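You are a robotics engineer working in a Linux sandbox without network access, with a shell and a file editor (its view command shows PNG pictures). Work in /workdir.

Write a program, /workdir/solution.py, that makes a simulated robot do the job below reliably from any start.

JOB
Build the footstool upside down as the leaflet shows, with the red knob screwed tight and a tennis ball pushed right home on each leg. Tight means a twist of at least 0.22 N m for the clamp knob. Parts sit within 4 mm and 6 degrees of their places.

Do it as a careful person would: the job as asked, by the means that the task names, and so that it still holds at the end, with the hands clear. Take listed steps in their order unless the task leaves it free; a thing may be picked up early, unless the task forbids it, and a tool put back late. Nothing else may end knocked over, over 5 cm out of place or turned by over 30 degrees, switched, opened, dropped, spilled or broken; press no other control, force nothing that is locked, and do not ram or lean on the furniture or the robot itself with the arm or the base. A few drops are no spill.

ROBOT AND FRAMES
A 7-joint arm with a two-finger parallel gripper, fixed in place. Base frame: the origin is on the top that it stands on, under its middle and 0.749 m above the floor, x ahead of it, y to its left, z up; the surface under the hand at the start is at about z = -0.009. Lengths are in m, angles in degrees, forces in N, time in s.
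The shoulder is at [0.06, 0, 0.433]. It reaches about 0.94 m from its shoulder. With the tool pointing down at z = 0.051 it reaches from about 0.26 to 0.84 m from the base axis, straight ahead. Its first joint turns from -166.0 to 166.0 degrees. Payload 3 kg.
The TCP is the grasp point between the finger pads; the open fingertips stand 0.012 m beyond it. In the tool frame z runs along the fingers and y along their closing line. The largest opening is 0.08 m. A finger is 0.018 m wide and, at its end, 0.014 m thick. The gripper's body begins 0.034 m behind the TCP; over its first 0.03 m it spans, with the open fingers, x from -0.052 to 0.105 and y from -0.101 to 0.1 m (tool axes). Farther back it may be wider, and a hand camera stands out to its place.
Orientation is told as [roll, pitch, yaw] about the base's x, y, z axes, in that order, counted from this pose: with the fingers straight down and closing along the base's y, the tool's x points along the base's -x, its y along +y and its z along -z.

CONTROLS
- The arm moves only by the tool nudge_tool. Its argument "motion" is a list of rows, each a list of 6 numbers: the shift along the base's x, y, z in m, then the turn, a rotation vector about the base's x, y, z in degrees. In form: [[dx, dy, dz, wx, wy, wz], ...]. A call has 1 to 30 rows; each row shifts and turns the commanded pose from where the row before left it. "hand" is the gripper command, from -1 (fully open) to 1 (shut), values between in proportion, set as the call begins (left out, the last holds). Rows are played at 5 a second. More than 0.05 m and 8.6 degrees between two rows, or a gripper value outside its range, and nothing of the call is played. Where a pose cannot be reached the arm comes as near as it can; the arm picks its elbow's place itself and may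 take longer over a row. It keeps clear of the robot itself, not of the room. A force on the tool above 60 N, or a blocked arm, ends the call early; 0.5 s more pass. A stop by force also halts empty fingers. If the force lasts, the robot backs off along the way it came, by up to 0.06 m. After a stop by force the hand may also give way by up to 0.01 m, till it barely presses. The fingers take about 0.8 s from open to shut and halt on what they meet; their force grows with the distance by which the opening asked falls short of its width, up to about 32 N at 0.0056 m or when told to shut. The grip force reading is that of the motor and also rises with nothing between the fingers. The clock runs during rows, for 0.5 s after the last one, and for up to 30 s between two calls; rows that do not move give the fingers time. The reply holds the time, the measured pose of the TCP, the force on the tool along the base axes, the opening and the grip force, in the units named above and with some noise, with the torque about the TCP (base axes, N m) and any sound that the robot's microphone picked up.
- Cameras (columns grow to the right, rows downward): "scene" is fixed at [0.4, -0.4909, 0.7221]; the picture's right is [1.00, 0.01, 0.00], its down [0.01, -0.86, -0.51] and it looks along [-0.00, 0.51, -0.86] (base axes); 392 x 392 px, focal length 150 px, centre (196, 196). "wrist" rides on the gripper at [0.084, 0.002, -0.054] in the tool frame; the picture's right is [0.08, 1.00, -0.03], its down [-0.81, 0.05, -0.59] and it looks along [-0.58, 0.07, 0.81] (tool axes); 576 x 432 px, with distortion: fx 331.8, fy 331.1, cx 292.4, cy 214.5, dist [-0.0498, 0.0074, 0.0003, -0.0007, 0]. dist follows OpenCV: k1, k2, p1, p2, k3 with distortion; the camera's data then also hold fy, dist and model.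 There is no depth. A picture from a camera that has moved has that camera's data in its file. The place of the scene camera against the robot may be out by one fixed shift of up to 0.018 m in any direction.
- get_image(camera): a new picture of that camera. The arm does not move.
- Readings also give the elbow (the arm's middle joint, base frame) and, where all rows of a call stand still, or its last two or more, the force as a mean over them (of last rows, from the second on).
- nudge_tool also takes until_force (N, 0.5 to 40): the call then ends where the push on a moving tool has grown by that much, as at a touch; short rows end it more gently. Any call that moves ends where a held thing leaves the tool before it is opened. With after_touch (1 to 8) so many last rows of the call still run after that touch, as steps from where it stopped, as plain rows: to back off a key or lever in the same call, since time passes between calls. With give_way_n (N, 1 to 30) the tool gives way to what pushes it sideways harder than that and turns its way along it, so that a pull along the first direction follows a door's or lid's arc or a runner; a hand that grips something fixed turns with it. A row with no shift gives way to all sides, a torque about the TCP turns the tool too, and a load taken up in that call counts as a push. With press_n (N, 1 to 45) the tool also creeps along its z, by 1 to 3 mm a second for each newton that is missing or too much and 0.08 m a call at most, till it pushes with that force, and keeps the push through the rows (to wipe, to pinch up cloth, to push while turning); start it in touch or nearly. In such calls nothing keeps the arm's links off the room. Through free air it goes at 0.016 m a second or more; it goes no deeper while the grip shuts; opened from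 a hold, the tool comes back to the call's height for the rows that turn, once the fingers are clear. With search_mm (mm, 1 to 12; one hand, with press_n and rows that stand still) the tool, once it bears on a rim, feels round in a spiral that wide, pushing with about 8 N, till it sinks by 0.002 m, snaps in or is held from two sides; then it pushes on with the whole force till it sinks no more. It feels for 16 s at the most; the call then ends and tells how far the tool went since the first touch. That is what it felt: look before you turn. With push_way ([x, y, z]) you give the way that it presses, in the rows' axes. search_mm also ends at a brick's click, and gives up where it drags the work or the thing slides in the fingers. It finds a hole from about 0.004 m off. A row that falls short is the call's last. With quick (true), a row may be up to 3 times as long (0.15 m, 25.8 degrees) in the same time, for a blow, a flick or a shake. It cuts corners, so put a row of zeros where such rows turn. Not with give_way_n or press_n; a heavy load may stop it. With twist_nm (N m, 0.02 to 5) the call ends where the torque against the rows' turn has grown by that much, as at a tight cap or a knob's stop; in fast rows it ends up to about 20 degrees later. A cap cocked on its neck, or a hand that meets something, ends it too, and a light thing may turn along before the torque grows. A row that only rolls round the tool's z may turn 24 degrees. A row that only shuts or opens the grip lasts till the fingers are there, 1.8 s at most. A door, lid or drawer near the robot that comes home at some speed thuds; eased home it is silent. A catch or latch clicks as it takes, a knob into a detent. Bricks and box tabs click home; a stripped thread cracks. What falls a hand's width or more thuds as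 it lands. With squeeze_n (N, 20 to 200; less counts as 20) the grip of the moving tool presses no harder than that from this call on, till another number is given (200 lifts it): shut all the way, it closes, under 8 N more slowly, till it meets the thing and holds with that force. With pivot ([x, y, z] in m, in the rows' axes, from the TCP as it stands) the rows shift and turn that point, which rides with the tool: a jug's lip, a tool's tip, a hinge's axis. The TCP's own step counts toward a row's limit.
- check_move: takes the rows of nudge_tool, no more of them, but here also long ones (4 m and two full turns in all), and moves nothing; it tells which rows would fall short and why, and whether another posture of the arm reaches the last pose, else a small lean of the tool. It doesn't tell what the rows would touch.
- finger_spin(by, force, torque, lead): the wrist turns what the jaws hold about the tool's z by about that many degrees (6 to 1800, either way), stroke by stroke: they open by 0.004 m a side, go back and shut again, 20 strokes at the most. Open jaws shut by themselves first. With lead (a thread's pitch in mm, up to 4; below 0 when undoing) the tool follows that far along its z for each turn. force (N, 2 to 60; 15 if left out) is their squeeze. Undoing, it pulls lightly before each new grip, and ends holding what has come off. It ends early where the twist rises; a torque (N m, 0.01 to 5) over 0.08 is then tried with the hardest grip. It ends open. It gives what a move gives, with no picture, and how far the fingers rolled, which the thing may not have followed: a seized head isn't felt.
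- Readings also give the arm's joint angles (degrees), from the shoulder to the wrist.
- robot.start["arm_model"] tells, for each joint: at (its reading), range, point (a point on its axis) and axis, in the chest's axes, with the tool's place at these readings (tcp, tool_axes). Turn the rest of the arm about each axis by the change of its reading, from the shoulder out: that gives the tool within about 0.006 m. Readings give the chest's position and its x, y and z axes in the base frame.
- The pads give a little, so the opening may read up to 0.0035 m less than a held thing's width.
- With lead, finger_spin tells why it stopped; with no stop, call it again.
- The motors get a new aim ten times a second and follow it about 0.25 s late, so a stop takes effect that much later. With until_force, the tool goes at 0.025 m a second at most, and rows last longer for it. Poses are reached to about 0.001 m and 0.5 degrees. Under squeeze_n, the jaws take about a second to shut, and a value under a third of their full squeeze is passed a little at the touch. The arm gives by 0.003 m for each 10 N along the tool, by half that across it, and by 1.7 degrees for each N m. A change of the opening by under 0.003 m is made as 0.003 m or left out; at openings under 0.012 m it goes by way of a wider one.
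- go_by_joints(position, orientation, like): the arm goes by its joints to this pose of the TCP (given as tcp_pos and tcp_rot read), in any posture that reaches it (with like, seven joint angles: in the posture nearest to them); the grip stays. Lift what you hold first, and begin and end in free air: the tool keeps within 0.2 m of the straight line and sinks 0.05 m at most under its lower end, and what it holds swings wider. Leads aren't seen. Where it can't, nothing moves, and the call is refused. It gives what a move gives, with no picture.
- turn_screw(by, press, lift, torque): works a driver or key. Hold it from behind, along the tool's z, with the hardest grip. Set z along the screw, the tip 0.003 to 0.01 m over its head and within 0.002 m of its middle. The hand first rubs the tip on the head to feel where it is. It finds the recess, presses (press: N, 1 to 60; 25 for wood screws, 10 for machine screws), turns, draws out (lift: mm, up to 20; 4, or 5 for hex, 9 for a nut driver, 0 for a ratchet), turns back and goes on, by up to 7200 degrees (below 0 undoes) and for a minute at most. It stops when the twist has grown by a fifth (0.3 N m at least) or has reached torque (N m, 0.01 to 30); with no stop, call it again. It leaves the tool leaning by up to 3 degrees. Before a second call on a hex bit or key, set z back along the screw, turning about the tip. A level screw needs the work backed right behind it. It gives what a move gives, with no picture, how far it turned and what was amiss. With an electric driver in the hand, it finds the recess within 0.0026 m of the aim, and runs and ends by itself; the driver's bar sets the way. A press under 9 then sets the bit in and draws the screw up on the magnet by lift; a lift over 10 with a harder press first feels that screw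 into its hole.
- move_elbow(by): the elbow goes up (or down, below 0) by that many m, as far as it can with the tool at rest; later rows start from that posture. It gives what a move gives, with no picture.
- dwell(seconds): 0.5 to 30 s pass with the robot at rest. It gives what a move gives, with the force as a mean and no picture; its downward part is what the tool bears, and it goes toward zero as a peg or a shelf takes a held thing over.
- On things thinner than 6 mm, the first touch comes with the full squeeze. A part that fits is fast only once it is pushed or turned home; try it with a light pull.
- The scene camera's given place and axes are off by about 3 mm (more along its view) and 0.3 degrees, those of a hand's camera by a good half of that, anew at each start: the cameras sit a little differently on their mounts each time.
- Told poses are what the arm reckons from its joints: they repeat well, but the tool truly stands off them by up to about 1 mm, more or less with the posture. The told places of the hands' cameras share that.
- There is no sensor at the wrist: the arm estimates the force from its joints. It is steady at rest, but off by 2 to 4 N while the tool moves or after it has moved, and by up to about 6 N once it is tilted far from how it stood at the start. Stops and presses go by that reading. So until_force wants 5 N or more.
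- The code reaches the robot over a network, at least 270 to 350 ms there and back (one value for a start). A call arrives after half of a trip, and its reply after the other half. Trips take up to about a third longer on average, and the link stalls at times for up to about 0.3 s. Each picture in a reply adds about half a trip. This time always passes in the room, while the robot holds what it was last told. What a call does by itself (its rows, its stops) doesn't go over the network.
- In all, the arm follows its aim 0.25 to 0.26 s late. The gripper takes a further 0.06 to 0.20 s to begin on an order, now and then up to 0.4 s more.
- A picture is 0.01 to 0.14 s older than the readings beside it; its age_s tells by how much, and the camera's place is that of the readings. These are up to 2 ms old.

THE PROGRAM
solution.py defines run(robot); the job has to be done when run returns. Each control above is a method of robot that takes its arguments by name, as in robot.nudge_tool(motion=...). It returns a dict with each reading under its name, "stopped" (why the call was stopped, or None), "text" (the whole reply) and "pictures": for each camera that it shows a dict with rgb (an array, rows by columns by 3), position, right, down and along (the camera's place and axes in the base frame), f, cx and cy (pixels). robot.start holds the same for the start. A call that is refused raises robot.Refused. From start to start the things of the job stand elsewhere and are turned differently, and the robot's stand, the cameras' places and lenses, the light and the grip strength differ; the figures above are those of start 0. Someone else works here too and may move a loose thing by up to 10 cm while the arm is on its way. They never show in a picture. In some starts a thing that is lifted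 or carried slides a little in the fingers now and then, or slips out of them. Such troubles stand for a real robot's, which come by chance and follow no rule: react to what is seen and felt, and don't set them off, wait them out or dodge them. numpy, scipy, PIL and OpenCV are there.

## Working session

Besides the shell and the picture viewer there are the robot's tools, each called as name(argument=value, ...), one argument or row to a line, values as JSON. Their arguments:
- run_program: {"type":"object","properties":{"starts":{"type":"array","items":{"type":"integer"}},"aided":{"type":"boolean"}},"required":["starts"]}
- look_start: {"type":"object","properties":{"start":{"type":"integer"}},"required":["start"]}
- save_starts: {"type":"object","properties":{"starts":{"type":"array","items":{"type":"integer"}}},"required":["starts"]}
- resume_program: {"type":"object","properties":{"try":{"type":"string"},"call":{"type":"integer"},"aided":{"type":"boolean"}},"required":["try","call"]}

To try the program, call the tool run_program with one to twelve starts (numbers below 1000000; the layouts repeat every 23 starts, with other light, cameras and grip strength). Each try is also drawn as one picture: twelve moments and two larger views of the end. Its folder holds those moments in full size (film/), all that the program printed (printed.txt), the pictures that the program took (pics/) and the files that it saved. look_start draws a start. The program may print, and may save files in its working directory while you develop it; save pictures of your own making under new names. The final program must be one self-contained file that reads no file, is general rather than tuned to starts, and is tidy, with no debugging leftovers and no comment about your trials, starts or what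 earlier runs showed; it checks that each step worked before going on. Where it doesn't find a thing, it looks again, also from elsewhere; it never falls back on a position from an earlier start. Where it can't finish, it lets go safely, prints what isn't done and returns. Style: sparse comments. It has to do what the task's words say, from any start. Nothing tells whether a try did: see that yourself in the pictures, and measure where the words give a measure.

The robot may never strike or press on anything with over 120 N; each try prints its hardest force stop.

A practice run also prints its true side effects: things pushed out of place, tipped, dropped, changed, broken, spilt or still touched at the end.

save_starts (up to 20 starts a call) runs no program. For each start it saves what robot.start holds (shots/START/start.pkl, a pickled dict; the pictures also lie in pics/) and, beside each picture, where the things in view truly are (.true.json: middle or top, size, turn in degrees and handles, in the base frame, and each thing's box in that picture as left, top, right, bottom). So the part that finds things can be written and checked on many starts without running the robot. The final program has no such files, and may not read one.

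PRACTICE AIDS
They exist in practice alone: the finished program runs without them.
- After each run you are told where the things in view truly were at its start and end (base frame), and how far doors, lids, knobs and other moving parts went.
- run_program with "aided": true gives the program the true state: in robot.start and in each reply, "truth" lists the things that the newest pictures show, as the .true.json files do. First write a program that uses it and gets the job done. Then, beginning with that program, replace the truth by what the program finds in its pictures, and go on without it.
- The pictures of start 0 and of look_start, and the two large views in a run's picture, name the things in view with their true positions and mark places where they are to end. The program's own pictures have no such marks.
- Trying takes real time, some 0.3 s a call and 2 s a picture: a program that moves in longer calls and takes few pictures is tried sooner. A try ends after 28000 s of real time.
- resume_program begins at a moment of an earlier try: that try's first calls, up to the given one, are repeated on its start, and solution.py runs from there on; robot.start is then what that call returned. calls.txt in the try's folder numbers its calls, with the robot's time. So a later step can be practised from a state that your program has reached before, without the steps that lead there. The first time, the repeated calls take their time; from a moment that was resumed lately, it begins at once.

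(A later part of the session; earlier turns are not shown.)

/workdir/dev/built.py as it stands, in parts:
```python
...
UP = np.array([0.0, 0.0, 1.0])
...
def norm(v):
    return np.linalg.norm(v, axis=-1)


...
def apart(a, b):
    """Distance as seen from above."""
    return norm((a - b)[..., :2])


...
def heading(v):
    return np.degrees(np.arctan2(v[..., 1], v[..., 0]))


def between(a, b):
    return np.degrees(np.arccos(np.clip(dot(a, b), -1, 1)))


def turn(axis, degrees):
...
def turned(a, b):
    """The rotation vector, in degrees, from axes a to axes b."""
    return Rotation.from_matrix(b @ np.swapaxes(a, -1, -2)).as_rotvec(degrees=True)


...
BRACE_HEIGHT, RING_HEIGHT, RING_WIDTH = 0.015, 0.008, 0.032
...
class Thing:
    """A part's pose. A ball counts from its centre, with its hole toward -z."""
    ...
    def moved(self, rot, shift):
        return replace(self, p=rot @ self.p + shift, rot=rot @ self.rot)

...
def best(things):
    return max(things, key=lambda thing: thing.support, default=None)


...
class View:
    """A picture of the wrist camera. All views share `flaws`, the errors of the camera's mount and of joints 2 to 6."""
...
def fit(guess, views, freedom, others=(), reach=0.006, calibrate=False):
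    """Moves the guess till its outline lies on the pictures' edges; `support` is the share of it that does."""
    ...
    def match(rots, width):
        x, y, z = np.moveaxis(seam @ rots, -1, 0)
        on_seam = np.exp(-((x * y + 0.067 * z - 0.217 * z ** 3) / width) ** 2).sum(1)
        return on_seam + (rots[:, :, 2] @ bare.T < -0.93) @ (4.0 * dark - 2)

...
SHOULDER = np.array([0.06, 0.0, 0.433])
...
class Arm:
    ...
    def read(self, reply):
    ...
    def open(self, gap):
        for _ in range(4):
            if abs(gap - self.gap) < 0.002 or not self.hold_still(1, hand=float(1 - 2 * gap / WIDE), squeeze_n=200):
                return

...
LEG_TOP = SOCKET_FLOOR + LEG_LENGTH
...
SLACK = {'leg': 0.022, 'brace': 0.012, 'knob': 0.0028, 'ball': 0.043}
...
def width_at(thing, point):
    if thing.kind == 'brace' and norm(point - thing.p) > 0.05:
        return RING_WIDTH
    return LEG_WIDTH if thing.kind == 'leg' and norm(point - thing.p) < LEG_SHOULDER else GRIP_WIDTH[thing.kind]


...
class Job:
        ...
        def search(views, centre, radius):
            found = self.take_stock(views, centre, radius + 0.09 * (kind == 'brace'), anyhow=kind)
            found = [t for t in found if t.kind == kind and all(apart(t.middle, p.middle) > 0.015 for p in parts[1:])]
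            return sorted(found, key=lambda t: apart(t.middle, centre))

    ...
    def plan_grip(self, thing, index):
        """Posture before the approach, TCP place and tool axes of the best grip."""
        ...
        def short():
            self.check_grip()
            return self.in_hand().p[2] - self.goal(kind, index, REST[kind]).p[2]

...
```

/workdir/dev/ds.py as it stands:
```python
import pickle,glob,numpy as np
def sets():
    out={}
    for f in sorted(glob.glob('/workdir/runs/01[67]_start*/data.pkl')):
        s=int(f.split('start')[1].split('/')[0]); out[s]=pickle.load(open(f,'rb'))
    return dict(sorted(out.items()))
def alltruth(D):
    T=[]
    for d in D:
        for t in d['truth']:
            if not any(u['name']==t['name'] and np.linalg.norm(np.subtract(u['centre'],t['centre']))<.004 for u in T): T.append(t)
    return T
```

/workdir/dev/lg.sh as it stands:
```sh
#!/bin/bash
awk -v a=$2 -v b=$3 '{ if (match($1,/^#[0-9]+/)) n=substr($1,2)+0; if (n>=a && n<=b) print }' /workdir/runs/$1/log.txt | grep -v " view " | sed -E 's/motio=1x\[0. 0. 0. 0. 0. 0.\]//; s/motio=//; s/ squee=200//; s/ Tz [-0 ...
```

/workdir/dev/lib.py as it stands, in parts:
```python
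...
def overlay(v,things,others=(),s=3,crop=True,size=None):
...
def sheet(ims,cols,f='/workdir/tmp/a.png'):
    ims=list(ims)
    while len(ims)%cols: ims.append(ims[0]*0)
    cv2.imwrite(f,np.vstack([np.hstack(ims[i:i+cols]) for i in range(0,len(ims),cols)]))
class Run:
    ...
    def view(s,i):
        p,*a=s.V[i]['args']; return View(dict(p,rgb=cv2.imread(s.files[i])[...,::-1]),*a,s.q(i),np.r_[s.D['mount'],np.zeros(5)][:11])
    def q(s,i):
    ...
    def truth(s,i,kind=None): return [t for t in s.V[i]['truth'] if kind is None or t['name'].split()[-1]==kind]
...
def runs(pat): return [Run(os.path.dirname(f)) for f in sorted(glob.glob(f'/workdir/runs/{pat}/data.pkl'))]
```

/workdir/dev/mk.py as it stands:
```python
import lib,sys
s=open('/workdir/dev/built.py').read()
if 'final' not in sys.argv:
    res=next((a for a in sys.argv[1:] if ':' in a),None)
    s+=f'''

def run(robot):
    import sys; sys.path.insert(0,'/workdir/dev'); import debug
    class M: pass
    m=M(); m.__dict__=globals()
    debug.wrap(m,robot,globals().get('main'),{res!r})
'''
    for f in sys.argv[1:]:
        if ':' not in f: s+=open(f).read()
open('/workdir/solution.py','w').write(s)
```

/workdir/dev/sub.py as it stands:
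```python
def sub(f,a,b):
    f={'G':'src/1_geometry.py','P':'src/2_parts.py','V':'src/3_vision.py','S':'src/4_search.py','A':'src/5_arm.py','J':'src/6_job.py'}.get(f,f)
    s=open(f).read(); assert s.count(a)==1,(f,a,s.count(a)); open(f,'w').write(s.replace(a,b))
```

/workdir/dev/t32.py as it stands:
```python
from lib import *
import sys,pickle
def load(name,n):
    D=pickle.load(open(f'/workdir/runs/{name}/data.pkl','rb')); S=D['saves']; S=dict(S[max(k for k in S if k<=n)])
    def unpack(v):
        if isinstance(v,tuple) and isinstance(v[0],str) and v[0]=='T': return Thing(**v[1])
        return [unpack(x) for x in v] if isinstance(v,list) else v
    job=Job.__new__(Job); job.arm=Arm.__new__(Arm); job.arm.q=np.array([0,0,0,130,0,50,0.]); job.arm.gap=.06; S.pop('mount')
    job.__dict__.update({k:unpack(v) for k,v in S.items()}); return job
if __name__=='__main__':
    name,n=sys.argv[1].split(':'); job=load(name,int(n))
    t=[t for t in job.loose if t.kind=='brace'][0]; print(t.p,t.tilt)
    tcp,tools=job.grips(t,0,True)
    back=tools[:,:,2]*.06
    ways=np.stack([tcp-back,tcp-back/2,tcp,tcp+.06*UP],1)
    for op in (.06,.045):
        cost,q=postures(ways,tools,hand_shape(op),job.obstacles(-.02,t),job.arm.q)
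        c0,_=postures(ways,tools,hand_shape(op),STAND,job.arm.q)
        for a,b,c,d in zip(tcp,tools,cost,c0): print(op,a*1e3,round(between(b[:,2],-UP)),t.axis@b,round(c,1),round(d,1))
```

```bash
cd /workdir/dev; cat > t60.py <<'E'
from lib import *
import json
def trial(v,th):
    out=[]
    for a in range(-40,41,10):
        rot=v.tool@turn(1,a)@v.tool.T
        fr=np.diag([0.001,0.0005,0.001,0.005,0.05,0.005])@block_diag(v.tool.T,v.tool.T,np.zeros((0,1)))
        f=fit(th.moved(rot,v.tcp-rot@v.tcp),[v],fr,reach=0.002); out.append(f)
    b=best(out); k=out[4]
    ang=lambda f:turned(th.rot,f.rot)@v.tool[:,1]
    return f'nom s{k.support:.2f} a{ang(k):5.1f} d{(k.p-th.p)@v.tool*1e3} | best s{b.support:.2f} a{ang(b):5.1f} d{(b.p-th.p)@v.tool*1e3}',b
ims=[]
for pat in ['025_start10','031*','036*','041*','060*','064*','066*']:
  for r in runs(pat):
    for i,d in enumerate(r.V):
        if d.get('held') and d['held']['kind']=='knob':
            try: v=r.view(i)
            except Exception as e: print(r.name,e); continue
            th=Thing(**d['held']).moved(v.tool,v.tcp); T=r.truth(i,'knob')
            s,b=trial(v,th)
            print(r.name,d['n'],s,'true',T and (T[0]['tilt'],round(float(th.tilt)),np.round((T[0]['centre']-th.middle)@v.tool*1e3,1).tolist()))
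            if r.name in('066_start1003','064_start319','025_start10'): ims.append(overlay(v,[th],size=(330,330)))
            if r.name=='066_start1003':
                j=json.load(open('/workdir/runs/065_start1003/pics/219_wrist.json')); p,*a=d['args']
                v=View(dict(p,rgb=cv2.imread('/workdir/runs/065_start1003/pics/219_wrist.png')[...,::-1]),*a,r.q(i),r.D['mount'])
                print('065_1003',trial(v,th)[0]); ims.append(overlay(v,[th],size=(330,330)))
sheet(ims,4)
E
python3 t60.py 2>&1 | sed 's/  */ /g' | cut -c1-150
```

```text
025_start10 184 nom s0.32 a -1.9 d[-0.08 0.35 -0.4 ] | best s0.72 a-32.9 d[-8.72 -0.45 -0.97] true (35, 0, [0.8, -0.7, -2.0])
025_start10 188 nom s0.32 a -0.9 d[-0.09 -0.1 -0.24] | best s0.59 a-33.2 d[-8.72 -0.6 -0.53] true (35, 0, [1.2, -0.4, -1.0])
031_start24 200 nom s0.81 a -0.5 d[0.46 0.27 0.39] | best s0.81 a -0.5 d[0.46 0.27 0.39] true (0, 0, [-0.1, -0.7, 0.3])
031_start25 259 nom s0.76 a -0.5 d[-0.03 0.06 -0.5 ] | best s0.76 a -0.5 d[-0.03 0.06 -0.5 ] true (0, 0, [-0.3, -0.4, -0.6])
031_start26 171 nom s1.00 a -0.7 d[ 0.46 -0.09 0.1 ] | best s1.00 a -0.7 d[ 0.46 -0.09 0.1 ] true (0, 0, [0.4, -0.3, 0.2])
031_start27 168 nom s1.00 a -0.4 d[ 0.08 0.28 -0.03] | best s1.00 a -0.4 d[ 0.08 0.28 -0.03] true (0, 0, [0.3, -0.5, 0.7])
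031_start28 164 nom s1.00 a -0.1 d[ 0.01 -0.34 0.08] | best s1.00 a -0.1 d[ 0.01 -0.34 0.08] true (0, 0, [-0.2, 0.1, -0.2])
031_start29 173 nom s0.52 a -1.3 d[-0.95 -0.21 -0.98] | best s0.69 a -6.1 d[-4. -0.25 1.23] true (5, 0, [-2.0, -0.7, 0.1])
031_start29 175 nom s0.54 a -0.6 d[-0.61 -0.01 -1.1 ] | best s0.56 a -5.8 d[-3.76 -0.31 1.2 ] true (10, 10, [-2.8, -0.1, 0.8])
031_start29 177 nom s0.62 a -1.5 d[-0.81 -0.14 -0.71] | best s0.71 a -5.7 d[-3.81 -0.19 1.5 ] true (10, 10, [-1.9, -0.2, 0.1])
031_start29 179 nom s0.53 a -0.5 d[-0.91 -0.13 -1.15] | best s0.71 a -6.4 d[-4.16 -0.34 1.27] true (5, 0, [-2.5, -0.0, 0.3])
031_start30 194 nom s0.68 a -2.7 d[ 0.21 -0.07 -0.58] | best s0.68 a -2.7 d[ 0.21 -0.07 -0.58] true (0, 0, [0.3, -1.0, 0.3])
031_start32 222 nom s0.66 a -3.8 d[ 0.11 -0.13 -1.54] | best s0.66 a -3.8 d[ 0.11 -0.13 -1.54] true (0, 0, [-0.2, -0.5, 0.0])
031_start32 301 nom s1.00 a 0.3 d[ 0.4 -0.26 -0.02] | best s1.00 a 0.3 d[ 0.4 -0.26 -0.02] true (3, 0, [0.5, 0.1, 0.3])
031_start33 165 nom s1.00 a -0.5 d[ 0.05 -0.2 -0.12] | best s1.00 a -0.5 d[ 0.05 -0.2 -0.12] true (0, 0, [-1.1, -0.3, 1.6])
036_start35 177 nom s0.94 a -0.1 d[-0.14 -0.31 -0.46] | best s0.94 a -0.1 d[-0.14 -0.31 -0.46] true (0, 0, [-0.5, 0.6, 1.1])
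036_start36 163 nom s1.00 a 0.1 d[-0.3 0.37 -0.82] | best s1.00 a 0.1 d[-0.3 0.37 -0.82] true (0, 0, [-0.8, 0.0, -1.2])
036_start37 178 nom s0.85 a -2.9 d[1.29 0.06 0.24] | best s0.92 a 1.6 d[ 4.15 0.06 -1.07] true (0, 0, [3.4, 0.6, -0.4])
036_start38 203 nom s0.92 a -0.9 d[0.22 0.61 0.32] | best s0.92 a -0.9 d[0.22 0.61 0.32] true (0, 0, [-0.8, -0.7, 1.0])
036_start39 174 nom s0.97 a -2.2 d[ 1.25 -0.46 0.66] | best s0.97 a -2.2 d[ 1.25 -0.46 0.66] true (1, 0, [2.9, 0.0, -0.7])
036_start40 165 nom s1.00 a -0.9 d[ 0.21 0.12 -0.46] | best s1.00 a -0.9 d[ 0.21 0.12 -0.46] true (0, 0, [1.1, 0.0, -0.1])
036_start41 171 nom s1.00 a -0.3 d[0.67 0.16 0.8 ] | best s1.00 a -0.3 d[0.67 0.16 0.8 ] true (0, 0, [0.6, 0.7, 0.3])
036_start43 187 nom s0.64 a -0.1 d[-0.25 -0.03 -0.49] | best s0.64 a -0.1 d[-0.25 -0.03 -0.49] true (0, 0, [0.6, 0.2, -0.4])
036_start44 159 nom s1.00 a -0.7 d[ 0.09 0.11 -0.5 ] | best s1.00 a -0.7 d[ 0.09 0.11 -0.5 ] true (0, 0, [-0.2, -0.0, -0.7])
036_start45 173 nom s1.00 a -0.2 d[ 0.05 -0.38 0.03] | best s1.00 a -0.2 d[ 0.05 -0.38 0.03] true (0, 0, [0.2, -0.0, -0.1])
041_start100 238 nom s1.00 a -0.2 d[ 0.37 -0.01 0.36] | best s1.00 a -0.2 d[ 0.37 -0.01 0.36] true (0, 0, [-0.1, 0.1, 0.7])
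041_start123 205 nom s1.00 a -0.5 d[ 0.07 -0.24 0.03] | best s1.00 a -0.5 d[ 0.07 -0.24 0.03] true (0, 0, [0.5, 0.4, 0.8])
041_start134 176 nom s1.00 a -0.6 d[-0.05 0.43 -0.47] | best s1.00 a -0.6 d[-0.05 0.43 -0.47] true (1, 0, [-0.2, -0.0, -0.3])
041_start147 180 nom s1.00 a -0.4 d[-0.12 -0.07 -0.49] | best s1.00 a -0.4 d[-0.12 -0.07 -0.49] true (0, 0, [0.0, -0.3, -1.1])
041_start25 191 nom s0.80 a -0.4 d[ 0.18 -0.24 0.24] | best s0.80 a -0.4 d[ 0.18 -0.24 0.24] true (0, 0, [0.1, -0.1, 0.3])
041_start31 194 nom s1.00 a -1.0 d[-0.12 0.39 -0.92] | best s1.00 a -1.0 d[-0.12 0.39 -0.92] true (0, 0, [-0.6, 0.9, -1.0])
041_start32 211 nom s0.97 a -0.3 d[ 0.01 0.03 -0.53] | best s0.97 a -0.3 d[ 0.01 0.03 -0.53] true (0, 0, [-0.4, 0.7, -0.5])
041_start34 173 nom s1.00 a -0.9 d[ 0.35 0.14 -0.31] | best s1.00 a -0.9 d[ 0.35 0.14 -0.31] true (0, 0, [0.1, 0.2, -1.4])
041_start38 193 nom s1.00 a -0.4 d[0.03 0.36 0.1 ] | best s1.00 a -0.4 d[0.03 0.36 0.1 ] true (0, 0, [0.7, -0.9, 1.7])
041_start41 162 nom s1.00 a -0.2 d[0.27 0.05 0.29] | best s1.00 a -0.2 d[0.27 0.05 0.29] true (0, 0, [0.4, 0.2, -0.9])
060_start231 183 nom s1.00 a 0.0 d[0.04 0.01 0.03] | best s1.00 a 0.0 d[0.04 0.01 0.03] true (0, 0, [-0.1, -0.5, 0.5])
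060_start236 159 nom s0.74 a -0.9 d[-0.26 -0.5 -0.02] | best s0.74 a -0.9 d[-0.26 -0.5 -0.02] true (4, 0, [-0.4, -0.7, -0.2])
060_start300 181 nom s1.00 a -0.6 d[ 0.16 -0.36 -0.32] | best s1.00 a -0.6 d[ 0.16 -0.36 -0.32] true (0, 0, [-0.1, -0.2, -0.7])
060_start301 179 nom s0.98 a -0.5 d[ 0.09 -0.32 0.04] | best s0.98 a -0.5 d[ 0.09 -0.32 0.04] true (0, 0, [-0.6, 0.1, 0.4])
060_start302 164 nom s0.98 a -0.7 d[0.02 0.12 0.16] | best s0.98 a -0.7 d[0.02 0.12 0.16] true (0, 0, [-1.2, 1.0, 1.1])
060_start303 166 nom s1.00 a -2.0 d[ 0.67 -0.14 -0.05] | best s1.00 a -2.0 d[ 0.67 -0.14 -0.05] true (0, 0, [1.2, 0.5, -0.4])
060_start304 176 nom s1.00 a -0.7 d[ 0.55 -0.19 0.39] | best s1.00 a -0.7 d[ 0.55 -0.19 0.39] true (0, 0, [0.1, 0.9, 1.3])
060_start306 184 nom s1.00 a -0.1 d[ 0.09 0.3 -0.08] | best s1.00 a -0.1 d[ 0.09 0.3 -0.08] true (0, 0, [-0.4, -0.4, 0.1])
060_start38 191 nom s1.00 a -0.6 d[0.18 0.18 0.21] | best s1.00 a -0.6 d[0.18 0.18 0.21] true (0, 0, [-0.6, -0.2, 1.5])
064_start300 190 nom s1.00 a -0.3 d[ 0.06 -0.06 -0.83] | best s1.00 a -0.3 d[ 0.06 -0.06 -0.83] true (1, 0, [0.2, -0.7, -1.6])
064_start305 162 nom s1.00 a -0.0 d[-0.24 0.07 -0.28] | best s1.00 a -0.0 d[-0.24 0.07 -0.28] true (1, 0, [-2.6, -0.3, 0.7])
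064_start307 237 nom s1.00 a -0.7 d[ 0.25 -0.26 0.19] | best s1.00 a -0.7 d[ 0.25 -0.26 0.19] true (0, 0, [-0.2, -0.1, 0.1])
064_start308 183 nom s1.00 a -0.4 d[-0.06 -0.27 -0.42] | best s1.00 a -0.4 d[-0.06 -0.27 -0.42] true (0, 0, [-0.8, 0.1, -1.3])
064_start309 169 nom s1.00 a -0.6 d[0.43 0.07 0.18] | best s1.00 a -0.6 d[0.43 0.07 0.18] true (0, 0, [-0.4, 0.1, -1.8])
064_start313 178 nom s0.91 a -1.3 d[ 0.41 -0.2 0.18] | best s0.91 a -1.3 d[ 0.41 -0.2 0.18] true (0, 0, [0.7, 0.6, 0.3])
064_start319 187 nom s1.00 a -0.6 d[ 0.24 -0.39 -0.71] | best s1.00 a -0.6 d[ 0.24 -0.39 -0.71] true (1, 0, [0.2, -0.5, -0.4])
064_start319 325 nom s1.00 a -0.4 d[ 0.16 -0.13 -0.04] | best s1.00 a -0.4 d[ 0.16 -0.13 -0.04] true (0, 0, [-0.1, 0.1, 0.1])
064_start38 193 nom s1.00 a 0.2 d[-0.21 -0.27 -0.19] | best s1.00 a 0.2 d[-0.21 -0.27 -0.19] true (0, 0, [-1.5, 0.8, 0.0])
064_start44 160 nom s1.00 a -0.3 d[0.26 0.11 0.16] | best s1.00 a -0.3 d[0.26 0.11 0.16] true (0, 0, [-0.8, 0.4, 0.5])
066_start1002 175 nom s1.00 a 0.4 d[-0.1 -0.13 -0.11] | best s1.00 a 0.4 d[-0.1 -0.13 -0.11] true (0, 0, [0.5, -0.4, -0.4])
066_start1003 179 nom s1.00 a -1.2 d[ 0.1 0.12 -0.48] | best s1.00 a -1.2 d[ 0.1 0.12 -0.48] true (0, 0, [0.1, -0.1, -0.9])
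065_1003 nom s1.00 a 0.6 d[-0.68 0.19 -1.13] | best s1.00 a 0.6 d[-0.68 0.19 -1.13]
```

View /workdir/tmp/a.png

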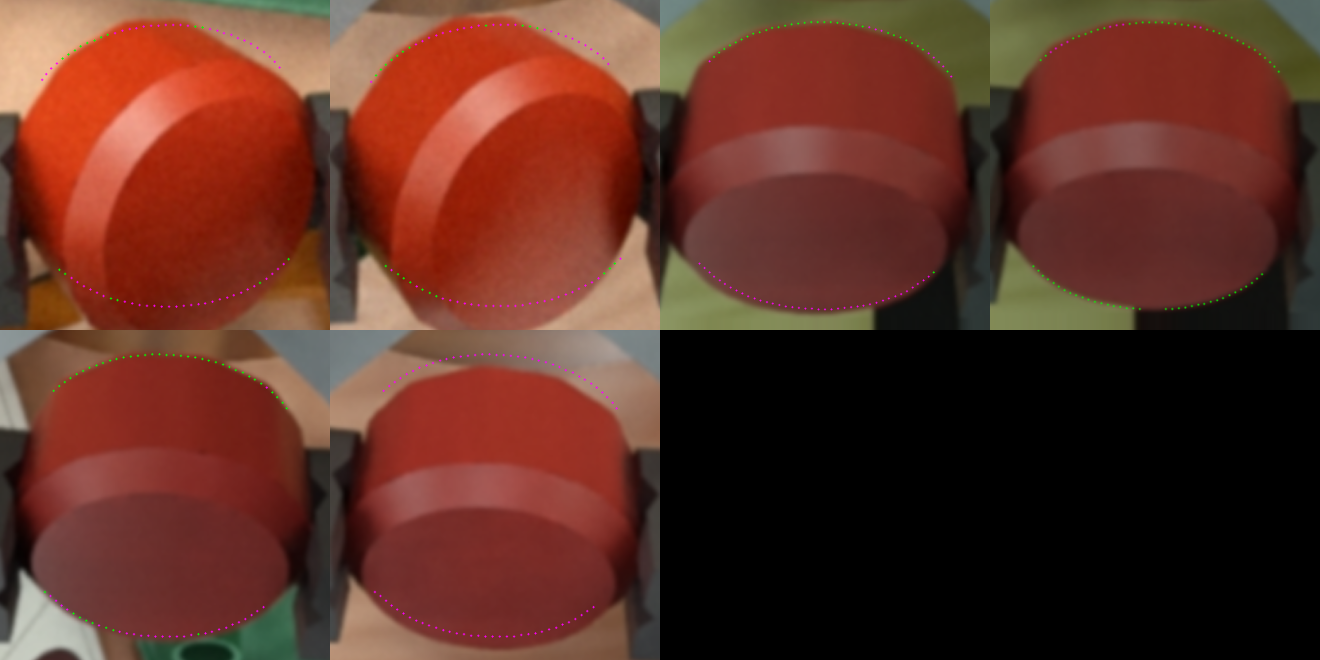

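```bash
cd /workdir/dev; ./lg.sh 064_start319 186 196 200; ./lg.sh 031_start32 221 232 200; for f in ../runs/0{36,41,45,60,64,66}_*/log.txt; do echo -n "$(basename $(dirname $f) | cut -c1-3,10-) "; awk '/HELD knob/{on=1;n=0} on&&/ #[0-9]+ nudge/{n++; if(/press/)p=p"P"; if(/until/)p=p"u"} on&&/LETGO knob/{sub(/.*tool/,"");sub(/yaw.*/,""); printf "%s %s",p,$0; p=""} on&&/INSPECT knob|PRINT/{print " ->",$NF; on=0}' $f; done | sed 's/  */ /g'
```

```text
 #186 nudge 9x[-3.2 48.3 -6.5 12.6 -0.9 0.3] -> [341. 168.5 182.6] [0.1 0. 159.8] F [0.3 -0.3 -1.8] gap 32.8 
 SEAT True seat [340.7 169.4 -4. ] s0.97 tool [-0.4 -0.3 -0.5] tilt 0.0/0
 HELD knob [340.7 168.6 162.4] s1.00 tool [-0.2 0.5 0.4] tilt 0.1/1
 #188 nudge 1x[0. 0.3 -15.4 ] -> [341.5 169.3 167.2] [0.1 0. 159.8] F [0.6 1.9 1.3] gap 32.8 
 #189 nudge 12x[0. 0. -29. ] until=8 -> [341.2 169. 148.7] [0.1 0. 159.8] F [0.1 0.2 -0.9] gap 32.8 row 9: 
 LETGO knob [340.9 169.1 128.5] s1.00 tool [-0.2 -0.1 0.3] tilt 0.1/1
 #190 nudge hand=-0.275 -> [341.3 169. 148.9] [0.1 0. 159.8] F [-0.1 0. -0.6] gap 50.8 
 #191 nudge 5x[0.1 0. 97.3 ] -> [340.6 169.3 246.5] [0.1 0. 159.8] F [0. 0.6 -1.9] gap 50.8 
 SEAT True seat [340.7 169.2 -4. ] s0.99 tool [-0.4 -0.1 -0.5] tilt 0.0/0
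 #193 go_by [28 -21 0 155 0 46 -152] -> [397.8 182.1 342.1] [0.2 0.1 -180. ] F [1.4 -0.2 -0.7] gap 50.8 ['thud'] 
 #195 go_by [29 -31 0 160 0 61 -1] -> [330.4 147.8 348.6] [0.1 10.2 30.1] F [3.3 0. -0.7] gap 50.8 
 #221 nudge 13x[-70.9 54.2 -20.6 -24.3 5.1 -50.5] -> [350.4 -42.7 180.9] [0.1 0.2 -51. ] F [-0.6 0.6 0.9] gap 31.4 
 SEAT True seat [350.1 -42.4 -3.7] s0.98 tool [0.4 0.5 -0.4] tilt 0.0/0
 HELD knob [350.3 -42.5 160.8] s1.00 tool [0.2 0.5 -0. ] tilt 0.1/0
 #223 nudge 1x[-0.2 0.7 -15.2 0. -0. 0.5] -> [350.3 -42.9 166.2] [-0.1 0.2 -51. ] F [-1.3 0.8 1.5] gap 31.4 
 #224 nudge 12x[0. 0. -28.7 ] until=8 -> [348.5 -42.1 145.4] [0.1 0.1 -51. ] F [-16.8 3.9 23.4] gap 31.4 row 10: 
 LETGO knob [348.4 -41.9 125.3] s1.00 tool [0.6 1. 0.5] tilt 0.1/0
 #225 nudge hand=-0.275 -> [349.7 -42.1 145. ] [0. 0.2 -51. ] F [-1.2 0.4 1.1] gap 41.4 row 1: passed its limit at 101 N (the reading 
 #226 nudge 6x[0. 0. 101.3 ] -> [347.5 -41.6 246.5] [0. 0.3 -51. ] F [-0.2 0.1 0.4] gap 32.2 
 SEAT True seat [346.8 -41.6 -3.7] s0.94 tool [0.4 0.1 -0.4] tilt 0.0/0
 #228 go_by [82 33 -77 160 54 69 -44] -> [281.7 16.9 166.5] [19.6 33.1 -0.2] F [-2. 0. 1.4] gap 32.2 
 #229 go_by [51 5 -51 152 36 74 -83] -> [331.5 88. 237.1] [51.4 -5.4 52.2] F [-1.7 0.8 0.3] gap 32.2 
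 #230 go_by [20 -23 -26 143 18 79 -122] -> [409.3 35.2 416.6] [6.7 -33.5 111. ] F [-1. 0.3 0.3] gap 32.2 
 #231 go_by [-11 -50 0 134 0 84 -161] -> [364.4 -61.4 637.9] [-3.9 11.3 149.7] F [0.1 -0.4 1. ] gap 32.2 
 #232 go_by [-11 -38 0 134 0 84 -161] -> [399.1 -68.9 568.6] [-0.1 -0.1 149.9] F [-1.5 -0.1 1.8] gap 32.2 
03635 u [ 0.5 -0.3 -1.1] tilt 0.2/0 -> 6.4
03636 u [0.6 0.7 0.1] tilt 0.1/0 -> 5.7
03637 uPuPuP [-3.5 0.1 -0.3] tilt 0.3/0 -> 5.7
03638 u [ 0.8 0.9 -1.2] tilt 0.1/0 -> 6.6
03639 uPuPuP [-2.8 0.2 2.5] tilt 0.4/3 -> 5.4
03640 u [-0.4 -0.1 -0. ] tilt 0.3/0 -> 7.0
03641 uP [-0. -0.2 0.6] tilt 0.1/0 -> 6.6
03643 u [-0.1 -0.2 0.2] tilt 0.1/0 -> 6.0
03644 u [-0.1 0. 1.1] tilt 0.1/0 -> 6.5
03645 u [-0.1 -0.3 0.3] tilt 0.1/0 -> 5.4
041100 u [ 0.2 0.1 -0.2] tilt 0.2/0 -> 7.0
041123 uP [-0.1 -0.2 -0.3] tilt 0.1/0 -> 6.4
041134 u [ 0.3 -0. 0.1] tilt 0.1/0 -> 7.4
041147 u [0.1 0.3 1.3] tilt 0.2/0 -> 6.1
04125 u [0.1 0.1 0.3] tilt 0.1/0 -> 7.9
04131 u [ 0.4 -0. 0.2] tilt 0.1/0 -> 6.9
04132 u [ 0.8 -0. 0.5] tilt 0.2/0 -> 6.1
04134 u [-0.6 0.5 1.5] tilt 0.2/0 -> 5.8
04138 u [-0.4 1.5 -1.5] tilt 0.1/0 -> 6.7
04141 u [-0.6 0.1 0.9] tilt 0.1/0 -> 6.5
045230 uP [ 0.7 -0.3 0.3] tilt 0.2/0 -> 6.0
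045231 045233 uPuPuPuPuPuPuPuPuPuPu [-0. -0.1 -2.1] tilt 0.4/0 -> on.
u [ 0.5 -0.3 1.2] tilt 0.2/0 -> 7.3
045234 u [-0.8 0.2 2.4] tilt 0.1/0 -> 5.7
045235 u [-0.2 -0.3 -0.1] tilt 0.1/0 -> 8.2
045236 045237 u [ 0.2 0.5 -0.4] tilt 0.2/0 -> 5.6
045240 u [-0.4 -0.2 0.8] tilt 0.2/0 -> 6.0
045242 u [-0.9 -0.1 0.4] tilt 0.3/0 -> 6.0
045243 u [ 1.2 0.9 -0.8] tilt 0.2/0 -> 5.8
045244 u [-0.3 -0.6 0.5] tilt 0.2/0 -> 5.9
04538 u [ 1.3 -0.8 -1.5] tilt 0.2/0 -> 7.5
060231 u [-0.4 0.1 -1. ] tilt 0.3/0 -> 6.1
060236 u [ 0.8 0.1 -0.1] tilt 0.1/0 -> 6.5
060300 u [0.3 0.6 0.2] tilt 0.1/0 -> 6.0
060301 u [ 0.4 -0.1 -0.9] tilt 0.1/0 -> 8.1
060302 u [ 1.8 0.1 -1.9] tilt 0.1/0 -> 7.1
060303 uP [-1.2 0.3 0.8] tilt 0.1/0 -> 6.0
060304 uP [ 0.6 -0.4 -1.5] tilt 0.1/0 -> 7.3
060305 060306 u [0.7 0.8 0.6] tilt 0.2/0 -> 5.6
06038 u [ 0.7 0.4 -0.8] tilt 0.2/0 -> 6.5
064300 u [-0.5 0.4 0.5] tilt 0.1/0 -> 6.1
064305 uP [ 2.8 0.6 -0.8] tilt 0.2/0 -> 6.1
064307 u [0.6 0.1 0.9] tilt 0.1/0 -> 6.6
064308 u [ 0.2 -1. 1.2] tilt 0.2/0 -> 5.3
064309 u [ 0.3 -0.8 2.3] tilt 0.1/0 -> 6.1
064313 u [-0.1 -0.4 0.8] tilt 0.1/0 -> 5.4
064319 u [-0.2 -0.1 0.3] tilt 0.1/1 -> place.
u [ 0.5 0.1 -0.1] tilt 0.2/0 -> 5.7
06438 u [ 1.6 -0.9 0.1] tilt 0.1/0 -> 6.9
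06444 u [ 0.5 -0.4 0.5] tilt 0.3/0 -> 7.1
0661002 u [-0.3 0.6 -1.1] tilt 0.2/0 -> 5.9
0661003 u [-0.6 0.8 1.7] tilt 0.2/0 -> 5.2
```

```bash
cd /workdir; grep -n get_image runs/065_start1003/calls.txt | sed -n 48,51p; sed -n 176,190p runs/065_start1003/calls.txt
```

```text
174:174 388.9 s get_image
183:183 408.8 s get_image
188:188 416.8 s get_image
190:190 419.2 s get_image
176 394.4 s nudge_tool
177 396.2 s nudge_tool
178 398.5 s nudge_tool
179 401.9 s nudge_tool
180 404.8 s nudge_tool
181 406.2 s go_by_joints
182 408.4 s nudge_tool
183 408.8 s get_image
184 410.1 s nudge_tool
185 412.9 s nudge_tool
186 414.4 s nudge_tool
187 416.4 s nudge_tool
188 416.8 s get_image
189 418.8 s go_by_joints
190 419.2 s get_image
```

```bash
cd /workdir; cat > solution.py <<'E'
def run(robot):
    def show(tag):
        r=robot.get_image(camera='wrist')
        print(tag,[(t['name'][-4:],t['centre'],t['tilt']) for t in r['truth'] if t['name'][-4:] in('knob','race')])
    print(robot.start['tcp_pos'],robot.start['stopped'],robot.start['finger_gap'])
    show('held')
    r=robot.nudge_tool(motion=[[0]*6],hand=-0.275,squeeze_n=200); print(r['tcp_pos'],r['stopped']); show('open')
    robot.dwell(seconds=1); show('later')
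    robot.nudge_tool(motion=[[0,0,.02,0,0,0]]*5); show('up')
    robot.dwell(seconds=3); show('later')
E
```

```text
(no output)
```

resume_program(
  try="064_start319",
  call=189,
  aided=true,
)

```text
start 319: the program ran to its end; ended at 433 s after 9 calls; force stops 0; side effects: none; picture: runs/067_start319/film.png
truly, at the start (base frame, m): footstool leg middle [0.32, 0.535, 0.079], turned -68.0 degrees; footstool leg middle [0.42, -0.128, 0.079], turned 115.0 degrees; footstool leg middle [0.331, 0.467, 0.079], turned -85.0 degrees; footstool leg middle [0.438, -0.194, 0.079], turned -127.0 degrees; cross brace middle [0.299, -0.174, 0.008], turned -159.0 degrees; tennis ball middle [0.24, 0.502, 0.03], turned -150.0 degrees; tennis ball middle [0.256, 0.405, 0.03], turned 34.0 degrees; tennis ball middle [0.143, 0.486, 0.03], turned 1.0 degrees; tennis ball middle [0.159, 0.389, 0.03], turned 80.0 degrees; clamp knob middle [0.4, -0.052, 0.011], turned 63.0 degrees; tennis ball tray middle [0.233, 0.451, 0.01], turned -81.0 degrees
truly, at the end (base frame, m): footstool leg middle [0.42, 0.212, 0.098], turned -104.0 degrees; footstool leg middle [0.297, 0.249, 0.098], turned 118.0 degrees; footstool leg middle [0.384, 0.09, 0.098], turned -93.0 degrees; footstool leg middle [0.261, 0.126, 0.098], turned -64.0 degrees; cross brace middle [0.341, 0.169, 0.111], turned -106.0 degrees; tennis ball middle [0.24, 0.502, 0.03], turned -150.0 degrees; tennis ball middle [0.256, 0.405, 0.03], turned 34.0 degrees; tennis ball middle [0.143, 0.486, 0.03], turned 1.0 degrees; tennis ball middle [0.159, 0.389, 0.03], turned 80.0 degrees; clamp knob middle [0.32, -0.028, 0.009], turned 146.0 degrees; footstool seat middle [0.341, 0.169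, 0.063], turned -107.0 degrees; tennis ball tray middle [0.233, 0.451, 0.01], turned -81.0 degrees; footstool leaflet middle [0.476, 0.508, 0.123], turned -80.0 degrees; brace tray middle [0.323, -0.156, 0.01], turned -74.0 degrees
[0.3413, 0.1693, 0.1489] stopped in row 9: the force on the tool changed by as much as was asked; the commanded pose now lies on the row's line, as far along as the tool got 0.0328
held [('race', [0.341, 0.169, 0.111], 0), ('knob', [0.341, 0.169, 0.141], 1)]
[0.3412, 0.1692, 0.1488] None
open [('race', [0.341, 0.169, 0.111], 0), ('knob', [0.338, 0.161, 0.142], 4)]
later [('race', [0.341, 0.169, 0.111], 0), ('knob', [0.339, 0.162, 0.142], 4)]
up [('race', [0.341, 0.169, 0.111], 0), ('knob', [0.316, -0.029, 0.014], 30)]
later [('race', [0.341, 0.169, 0.111], 0), ('knob', [0.32, -0.028, 0.009], 18)]
```

resume_program(
  try="065_start1003",
  call=185,
  aided=true,
)

```text
start 1003: the program ran to its end; ended at 425 s after 9 calls; force stops 0; side effects: none; picture: runs/068_start1003/film.png
truly, at the start (base frame, m): footstool leg middle [0.632, 0.093, 0.08], turned 123.0 degrees; footstool leg middle [0.15, -0.436, 0.08], turned 108.0 degrees; footstool leg middle [0.587, 0.044, 0.08], turned 148.0 degrees; footstool leg middle [0.093, -0.472, 0.08], turned 150.0 degrees; cross brace middle [0.085, -0.319, 0.011], turned -62.0 degrees; tennis ball middle [0.559, 0.134, 0.033], turned -111.0 degrees; tennis ball middle [0.494, 0.064, 0.033], turned 167.0 degrees; tennis ball middle [0.489, 0.199, 0.033], turned -56.0 degrees; tennis ball middle [0.424, 0.129, 0.033], turned -141.0 degrees; footstool leaflet middle [0.7, -0.062, 0.132], turned -136.0 degrees; tennis ball tray middle [0.516, 0.109, 0.013], turned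 -133.0 degrees; footstool seat middle [0.319, -0.097, 0.065], turned -152.0 degrees
truly, at the end (base frame, m): footstool leg middle [0.428, -0.178, 0.099], turned 123.0 degrees; footstool leg middle [0.366, -0.07, 0.099], turned 118.0 degrees; footstool leg middle [0.32, -0.24, 0.099], turned 99.0 degrees; footstool leg middle [0.258, -0.132, 0.099], turned 180.0 degrees; cross brace middle [0.344, -0.156, 0.112], turned -60.0 degrees; tennis ball middle [0.559, 0.134, 0.033], turned -111.0 degrees; tennis ball middle [0.494, 0.064, 0.033], turned 167.0 degrees; tennis ball middle [0.489, 0.199, 0.033], turned -56.0 degrees; tennis ball middle [0.424, 0.129, 0.033], turned -141.0 degrees; clamp knob middle [0.172, -0.252, 0.011], turned -15.0 degrees; footstool seat middle [0.343, -0.155, 0.065], turned -150.0 degrees; tennis ball tray middle [0.516, 0.109, 0.013], turned -133.0 degrees; footstool leaflet middle [0.7, -0.062, 0.132], turned -136.0 degrees; brace tray middle [0.09, -0.353, 0.013], turned -147.0 degrees
[0.3437, -0.156, 0.1487] stopped in row 10: the force on the tool changed by as much as was asked; the commanded pose now lies on the row's line, as far along as the tool got 0.0316
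held [('race', [0.344, -0.156, 0.112], 0), ('knob', [0.344, -0.155, 0.14], 1)]
[0.3436, -0.1559, 0.1486] None
open [('race', [0.344, -0.156, 0.112], 0), ('knob', [0.336, -0.159, 0.141], 4)]
later [('race', [0.344, -0.156, 0.112], 0), ('knob', [0.336, -0.159, 0.141], 4)]
up [('race', [0.344, -0.156, 0.112], 0), ('knob', [0.197, -0.239, 0.017], 74)]
later [('race', [0.344, -0.156, 0.112], 0), ('knob', [0.172, -0.252, 0.011], 180)]
```

```bash
cd /workdir/dev; cat > t61.py <<'E'
import re,glob,numpy as np
for f in sorted(sum((glob.glob(f'/workdir/runs/{p}_*/log.txt') for p in ('036','041','045','060','064','066')),[])):
    on=0;o=[]
    for l in open(f):
        m=re.search(r' k (\d\.\d+)',l)
        if m and l.startswith(' CAL'): k=float(m.group(1))
        m=re.match(r' SEAT True seat \[(.*?)\]',l)
        if m: z0=float(m.group(1).split()[2])
        m=re.match(r' HELD knob.*rel \[(.*?)\]',l)
        if m: on=1; rel=float(m.group(1).split()[2])
        m=re.match(r'  #\d+ nudge (.*?) -> t\d+ \[(.*?)\].*F \[(.*?)\]',l)
        if on and m and ('until' in l or 'press' in l): o.append(f"{'P' if 'press' in l else 'u'}{float(m.group(2).split()[2])-rel-z0-127*k:.1f}({float(m.group(3).split()[2]):.0f})")
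        if l.startswith(' LETGO knob'): on=0; o.append('|')
    print(f.split('/')[-2].replace('start',''),*o[:9],end='  ')
E
python3 t61.py
```

```text
036_35 u0.0(-0) |  036_36 u-0.6(1) |  036_37 u5.3(-0) P4.9(13) u4.8(-0) P3.6(11) u3.3(1) P-0.7(12) |  036_38 u1.2(1) |  036_39 u4.2(1) P3.8(11) u3.4(2) P3.1(13) u4.3(3) P1.9(4) |  036_40 u1.6(1) |  036_41 u3.9(1) P0.8(14) |  036_43 u-0.8(1) |  036_44 u0.8(2) |  036_45 u-0.1(-2) |  041_100 | u1.0(2) |  041_123 | u3.1(-0) P1.0(12) |  041_134 u1.6(1) |  041_147 u-0.4(2) |  041_25 u1.7(3) |  041_31 | u0.3(1) |  041_32 u0.4(-0) |  041_34 u-0.8(2) |  041_38 u1.4(-2) |  041_41 u0.5(1) |  045_230 u3.0(-0) P0.1(10) |  045_231  045_233 u5.6(2) P5.5(13) u4.8(1) P4.8(12) u8.1(2) P8.1(12) u7.6(1) P7.6(12) u7.6(3)  045_234 u-0.3(2) |  045_235 u1.8(0) |  045_236  045_237 u-0.3(2) |  045_240 u0.3(-0) |  045_242 u-0.5(1) |  045_243 u-0.2(2) |  045_244 u-0.4(-0) |  045_38 u1.4(2) |  060_231 u-0.3(1) |  060_236 u0.9(3) |  060_300 u-0.5(-1) |  060_301 u2.2(1) |  060_302 u2.2(1) |  060_303 u3.9(-0) P0.1(11) |  060_304 u3.8(-3) P1.8(14) |  060_305  060_306 u-0.5(2) |  060_38 u0.6(4) |  064_300 u-0.3(1) |  064_305 u4.0(-0) P0.6(12) |  064_307 | u1.1(1) |  064_308 u-0.6(1) |  064_309 u-0.2(-1) |  064_313 u-0.7(-1) |  064_319 u2.5(-1) | | u-0.2(1) |  064_38 u2.2(-0) |  064_44 u1.7(3) |  066_1002 u0.1(1) |  066_1003 u-1.4(-1) |  
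```

```bash
cd /workdir/dev; cat t33.py | head -40; cat x7.py; cat x7.txt
```

```text
from t32 import *
import time
from multiprocessing import Pool
def one(a):
    name,n,seed=a; rng=np.random.default_rng(seed); job=load(name,n); job.setbacks=0; job.fallen=False; job.misses=[]; job.held=None
    job.placed=list(job.done)
    if len(job.done)==10: return
    kind,index=STEPS[len(job.done)]; arm=job.arm
    P=sorted([t for t in job.loose if t.kind==kind],key=lambda t:apart(t.p,SHOULDER))
    if not P or P[0].support==0: return
    t=P[0]
    group=[x for x in job.loose+job.holders if apart(x.p,t.p)<.2]
    for _ in range(50):
        sh=np.append(rng.uniform(-.05,.05,2),0); R=turn(2,rng.uniform(-25,25))
        new=[x.moved(R,t.p-R@t.p+sh) for x in group]
        if all(d(x.hull).min()>.012 for x in new if x.kind in PIECES for d in STAND+solids(job.seat)+solids(job.leaflet)):
            for x,y in zip(group,new): x.p,x.rot=y.p,y.rot
            break
    stage=['look']; fails=[]
    def travel(q):
        stops=route(arm.q,q,job.shape(),job.obstacles(.015))
        if not stops: fails.append(stage[0])
        arm.q=q; arm.tcp,arm.tool,_=forward(q)
    job.travel=travel; job.draw_tray=lambda t:None
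    class V: pass
    def view():
        v=V(); v.eye=arm.tcp+arm.tool@arm.camera; return v
    arm.view=view; arm.camera=np.array([.084,.002,-.054]); arm.sight=unit(np.array([-.58,.07,.81])-.1*np.array([-.81,.05,-.59])); arm.gap=.08
    arm.q=np.array([heading(job.seat.p-SHOULDER),-5,0,115,0,70,0.]); t0=time.process_time()
    try:
        job.look_round(t.middle); stage[0]='grip'; arm.gap=OPENING[kind]
        q,tcp,tool=job.plan_grip(t,index); travel(q)
        job.loose.remove(t); job.held=t.moved(tool.T,-tcp@tool); arm.gap=GRIP_WIDTH[kind]
        c,q2=postures((tcp+.065*UP)[None,None],tool[None],hand_shape(arm.gap),STAND[:1],q)
        arm.q=q2[0] if np.isfinite(c[0]) else q; stage[0]='carry'
        c,q=job.plan_placing(job.held,index)
        if not np.isfinite(c): raise Setback('no placing')
        travel(q)
    except Setback as e: fails.append(str(e))
    return name,n,seed,kind,round(apart(t.p,SHOULDER),3),fails,round(time.process_time()-t0,1)


def main(job):
    arm = job.arm
    cases = eval(open('/workdir/dev/x7.txt').read())
    bring = type(job).bring
    last = cases[-1][0]
    cases = [c for c in cases if len(c) > 1]

    def slipping(self, index):
        bring(self, index)
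        if cases and cases[0][0] == (self.held.kind, index):
            _, dx, dy, dz, yaw = cases.pop(0)
            arm.rise(dz / 1e3)
            arm.move(arm.tcp + [dx / 1e3, dy / 1e3, 0], turn(2, yaw) @ arm.tool)
            job.log('DROP', dx, dy, dz, yaw)
            arm.open(arm.gap + 0.008)
            arm.hold_still(5)
            arm.shut(20)
            job.setbacks = 0
            job.check_grip()

    type(job).bring = slipping
    for step in STEPS[len(job.done):STEPS.index(last) + 1]:
        ok = job.persist(6, job.fit_part, *step)
        job.log('RESULT', step, ok)
        if not ok:
            break
[(('brace',0),0,0,20,0),(('knob',0),6,3,10,0),(('ball',0),0,0,0,0),(('ball',1),-20,-20,20,0)]
```

```bash
cd /workdir/dev; cat t32.py | head -20; cat > t62.py <<'E'
from t32 import *
import re,sys
from multiprocessing import Pool
def one(name):
    n=int(re.search(r'STEP brace 0 at #(\d+)',open(f'/workdir/runs/{name}/log.txt').read()).group(1)); out=[]
    for top in (0,1):
        job=load(name,n); job.setbacks=0; job.misses=[]; job.held=None; job.arm.gap=.08; job.draw_tray=lambda t:None
        job.arm.q=np.array([heading(job.seat.p-SHOULDER),-5,0,125,0,60,0.])
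        t=next(t for t in job.loose if t.kind=='brace')
        if top: g=job.goal('brace',0,LEG_TOP); t.p,t.rot=g.p+[.004,0,0],g.rot
        try:
            q,tcp,tool=job.plan_grip(t,0); out.append(f"{'RING' if norm(tcp-t.p)>.05 else 'hub'}{between(tool[:,2],-UP):.0f}/{apart(tcp,t.p)*1e3:.0f}")
        except Setback as e: out.append('NONE')
    return name.replace('start','')+' '+','.join(out)
names=[f.split('/')[-2] for p in('045','060','064','066') for f in sorted(glob.glob(f'/workdir/runs/{p}_*/data.pkl')) if 'STEP brace' in open(f.replace('data.pkl','log.txt')).read()]
print(*Pool(4).map(one,names),sep='  ')
E
python3 t62.py; python3 - <<'E'
from sub import sub
sub('J','''        kind = held.kind
        goal = self.goal(kind, index, 0.0)
''','''        kind = held.kind
        if width_at(held, np.zeros(3)) == RING_WIDTH:  # held by a ring, the brace can swivel
            return np.inf, None
        goal = self.goal(kind, index, 0.0)
''')
sub('J','sum(8 * (tools','sum(20 * (tools')
sub('J','''            if short() > SLACK[kind]:
                arm.press''','''            if short() > SLACK[kind] or kind == 'knob':
                arm.press''')
E
echo; python3 t62.py
```

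```text
from lib import *
import sys,pickle
def load(name,n):
    D=pickle.load(open(f'/workdir/runs/{name}/data.pkl','rb')); S=D['saves']; S=dict(S[max(k for k in S if k<=n)])
    def unpack(v):
        if isinstance(v,tuple) and isinstance(v[0],str) and v[0]=='T': return Thing(**v[1])
        return [unpack(x) for x in v] if isinstance(v,list) else v
    job=Job.__new__(Job); job.arm=Arm.__new__(Arm); job.arm.q=np.array([0,0,0,130,0,50,0.]); job.arm.gap=.06; S.pop('mount')
    job.__dict__.update({k:unpack(v) for k,v in S.items()}); return job
if __name__=='__main__':
    name,n=sys.argv[1].split(':'); job=load(name,int(n))
    t=[t for t in job.loose if t.kind=='brace'][0]; print(t.p,t.tilt)
    tcp,tools=job.grips(t,0,True)
    back=tools[:,:,2]*.06
    ways=np.stack([tcp-back,tcp-back/2,tcp,tcp+.06*UP],1)
    for op in (.06,.045):
        cost,q=postures(ways,tools,hand_shape(op),job.obstacles(-.02,t),job.arm.q)
        c0,_=postures(ways,tools,hand_shape(op),STAND,job.arm.q)
        for a,b,c,d in zip(tcp,tools,cost,c0): print(op,a*1e3,round(between(b[:,2],-UP)),t.axis@b,round(c,1),round(d,1))
045_230 hub0/0,RING45/91  045_233 hub9/0,RING45/90  045_234 hub6/0,RING45/93  045_235 hub0/0,RING45/95  045_236 hub0/0,RING45/89  045_237 hub0/0,RING45/96  045_240 hub3/0,RING45/92  045_242 hub0/0,RING45/95  045_243 hub9/0,RING45/93  045_244 hub0/0,RING45/93  045_38 hub0/0,RING45/96  060_231 hub0/0,RING45/96  060_236 hub0/0,RING45/89  060_300 hub0/0,RING45/96  060_301 hub0/0,RING45/96  060_302 hub6/0,RING45/90  060_303 hub6/0,RING45/93  060_304 hub0/0,RING45/95  060_306 hub0/0,RING45/96  060_38 hub0/0,RING45/96  064_300 hub0/0,RING45/96  064_305 hub0/0,RING45/89  064_307 hub0/0,RING45/95  064_308 hub3/0,RING45/94  064_309 hub0/0,RING45/92  064_313 hub0/0,RING45/92  064_319 hub0/0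,RING45/95  064_38 hub0/0,RING45/96  064_44 hub0/0,RING45/94  066_1002 hub9/0,RING45/93  066_1003 hub0/0,RING45/92

045_230 hub0/0,hub0/0  045_233 hub9/0,hub0/0  045_234 hub6/0,hub0/0  045_235 hub0/0,hub0/0  045_236 hub0/0,hub0/0  045_237 hub0/0,hub0/0  045_240 hub3/0,hub0/0  045_242 hub0/0,hub0/0  045_243 hub9/0,hub0/0  045_244 hub0/0,hub0/0  045_38 hub0/0,hub0/0  060_231 hub0/0,hub0/0  060_236 hub0/0,hub0/0  060_300 hub0/0,hub0/0  060_301 hub0/0,hub0/0  060_302 hub6/0,hub0/0  060_303 hub6/0,hub0/0  060_304 hub0/0,hub0/0  060_306 hub0/0,hub0/0  060_38 hub0/0,hub0/0  064_300 hub0/0,hub0/0  064_305 hub0/0,hub0/0  064_307 hub0/0,hub0/0  064_308 hub3/0,hub0/0  064_309 hub0/0,hub0/0  064_313 hub0/0,hub0/0  064_319 hub0/0,hub0/0  064_38 hub0/0,hub0/0  064_44 hub0/0,hub0/0  066_1002 hub9/0,hub0/0  066_1003 hub0/0,hub0/0
```

```bash
cd /workdir/dev; grep -h "STEP brace" ../runs/066_start100[23]/log.txt; echo "[(('brace',0),5,2,-15,0),(('knob',0),)]" > x7.txt; python3 mk.py x7.py 066_start1002:136
```

```text
STEP brace 0 at #136 cpu 57
STEP brace 0 at #138 cpu 60
```

resume_program(
  try="066_start1002",
  call=136,
  aided=true,
)

```text
start 1002: the program ran to its end; ended at 899 s after 279 calls; force stops 0; side effects: none; picture: runs/069_start1002/film.png
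truly, at the start (base frame, m): footstool leg middle [0.82, 0.283, 0.075], turned -71.0 degrees; footstool leg middle [0.364, -0.158, 0.075], turned 174.0 degrees; footstool leg middle [0.773, 0.235, 0.075], turned -58.0 degrees; footstool leg middle [0.319, -0.209, 0.075], turned 52.0 degrees; cross brace middle [0.264, -0.069, 0.006], turned -139.0 degrees; tennis ball middle [0.749, 0.327, 0.028], turned -169.0 degrees; tennis ball middle [0.681, 0.259, 0.028], turned -88.0 degrees; tennis ball middle [0.681, 0.395, 0.028], turned 40.0 degrees; tennis ball middle [0.613, 0.327, 0.028], turned -179.0 degrees; footstool seat middle [0.512, 0.081, 0.06], turned -151.0 degrees; tennis ball tray middle [0.705, 0.303, 0.008], turned -135.0 degrees; brace tray middle [0.292, -0.095, 0.008], turned -132.0 degrees
truly, at the end (base frame, m): footstool leg middle [0.596, 0.057, 0.094], turned -82.0 degrees; footstool leg middle [0.427, 0.106, 0.094], turned -97.0 degrees; footstool leg middle [0.487, -0.003, 0.094], turned -80.0 degrees; footstool leg middle [0.536, 0.166, 0.094], turned 165.0 degrees; cross brace middle [0.512, 0.081, 0.106], turned -151.0 degrees; tennis ball middle [0.749, 0.327, 0.028], turned -169.0 degrees; tennis ball middle [0.681, 0.259, 0.028], turned -88.0 degrees; tennis ball middle [0.681, 0.395, 0.028], turned 40.0 degrees; tennis ball middle [0.613, 0.327, 0.028], turned -179.0 degrees; clamp knob middle [0.512, 0.081, 0.125], turned -146.0 degrees; footstool seat middle [0.512, 0.081, 0.06], turned -151.0 degrees; brace tray middle [0.289, -0.093, 0.008], turned -131.0 degrees; tennis ball tray middle [0.705, 0.303, 0.008], turned -135.0 degrees; footstool leaflet middle [0.883, 0.129, 0.119], turned -134.0 degrees
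```

```bash
cd /workdir/dev; python3 ev.py 069; grep "STEP knob\|GOT knob" -B1 ../runs/064_start319/log.txt | cut -c1-80 | head -5
```

```text
== 069_start1002 #156 DROP 5 2 -15 0; #366 TIGHT 0.04571428571428571 [0.07, 0.05, 0.02]; #414 TIGHT 0.3442857142857142 [0.42, 0.34]
 INSPECT brace 0 -2.2
STEP knob 0 at #169 cpu 49
--
  #181 nudge motio=7x[ 0.  0. 65.  0.  0.  0.] -> t404 [400.2 -51.7  84. ] [-0.1
 GOT knob [400.1 -51.3  -0.5] s1.00 err [  0.1   0.7 -65.2] tool [-0.5 -0.1 65.2
```

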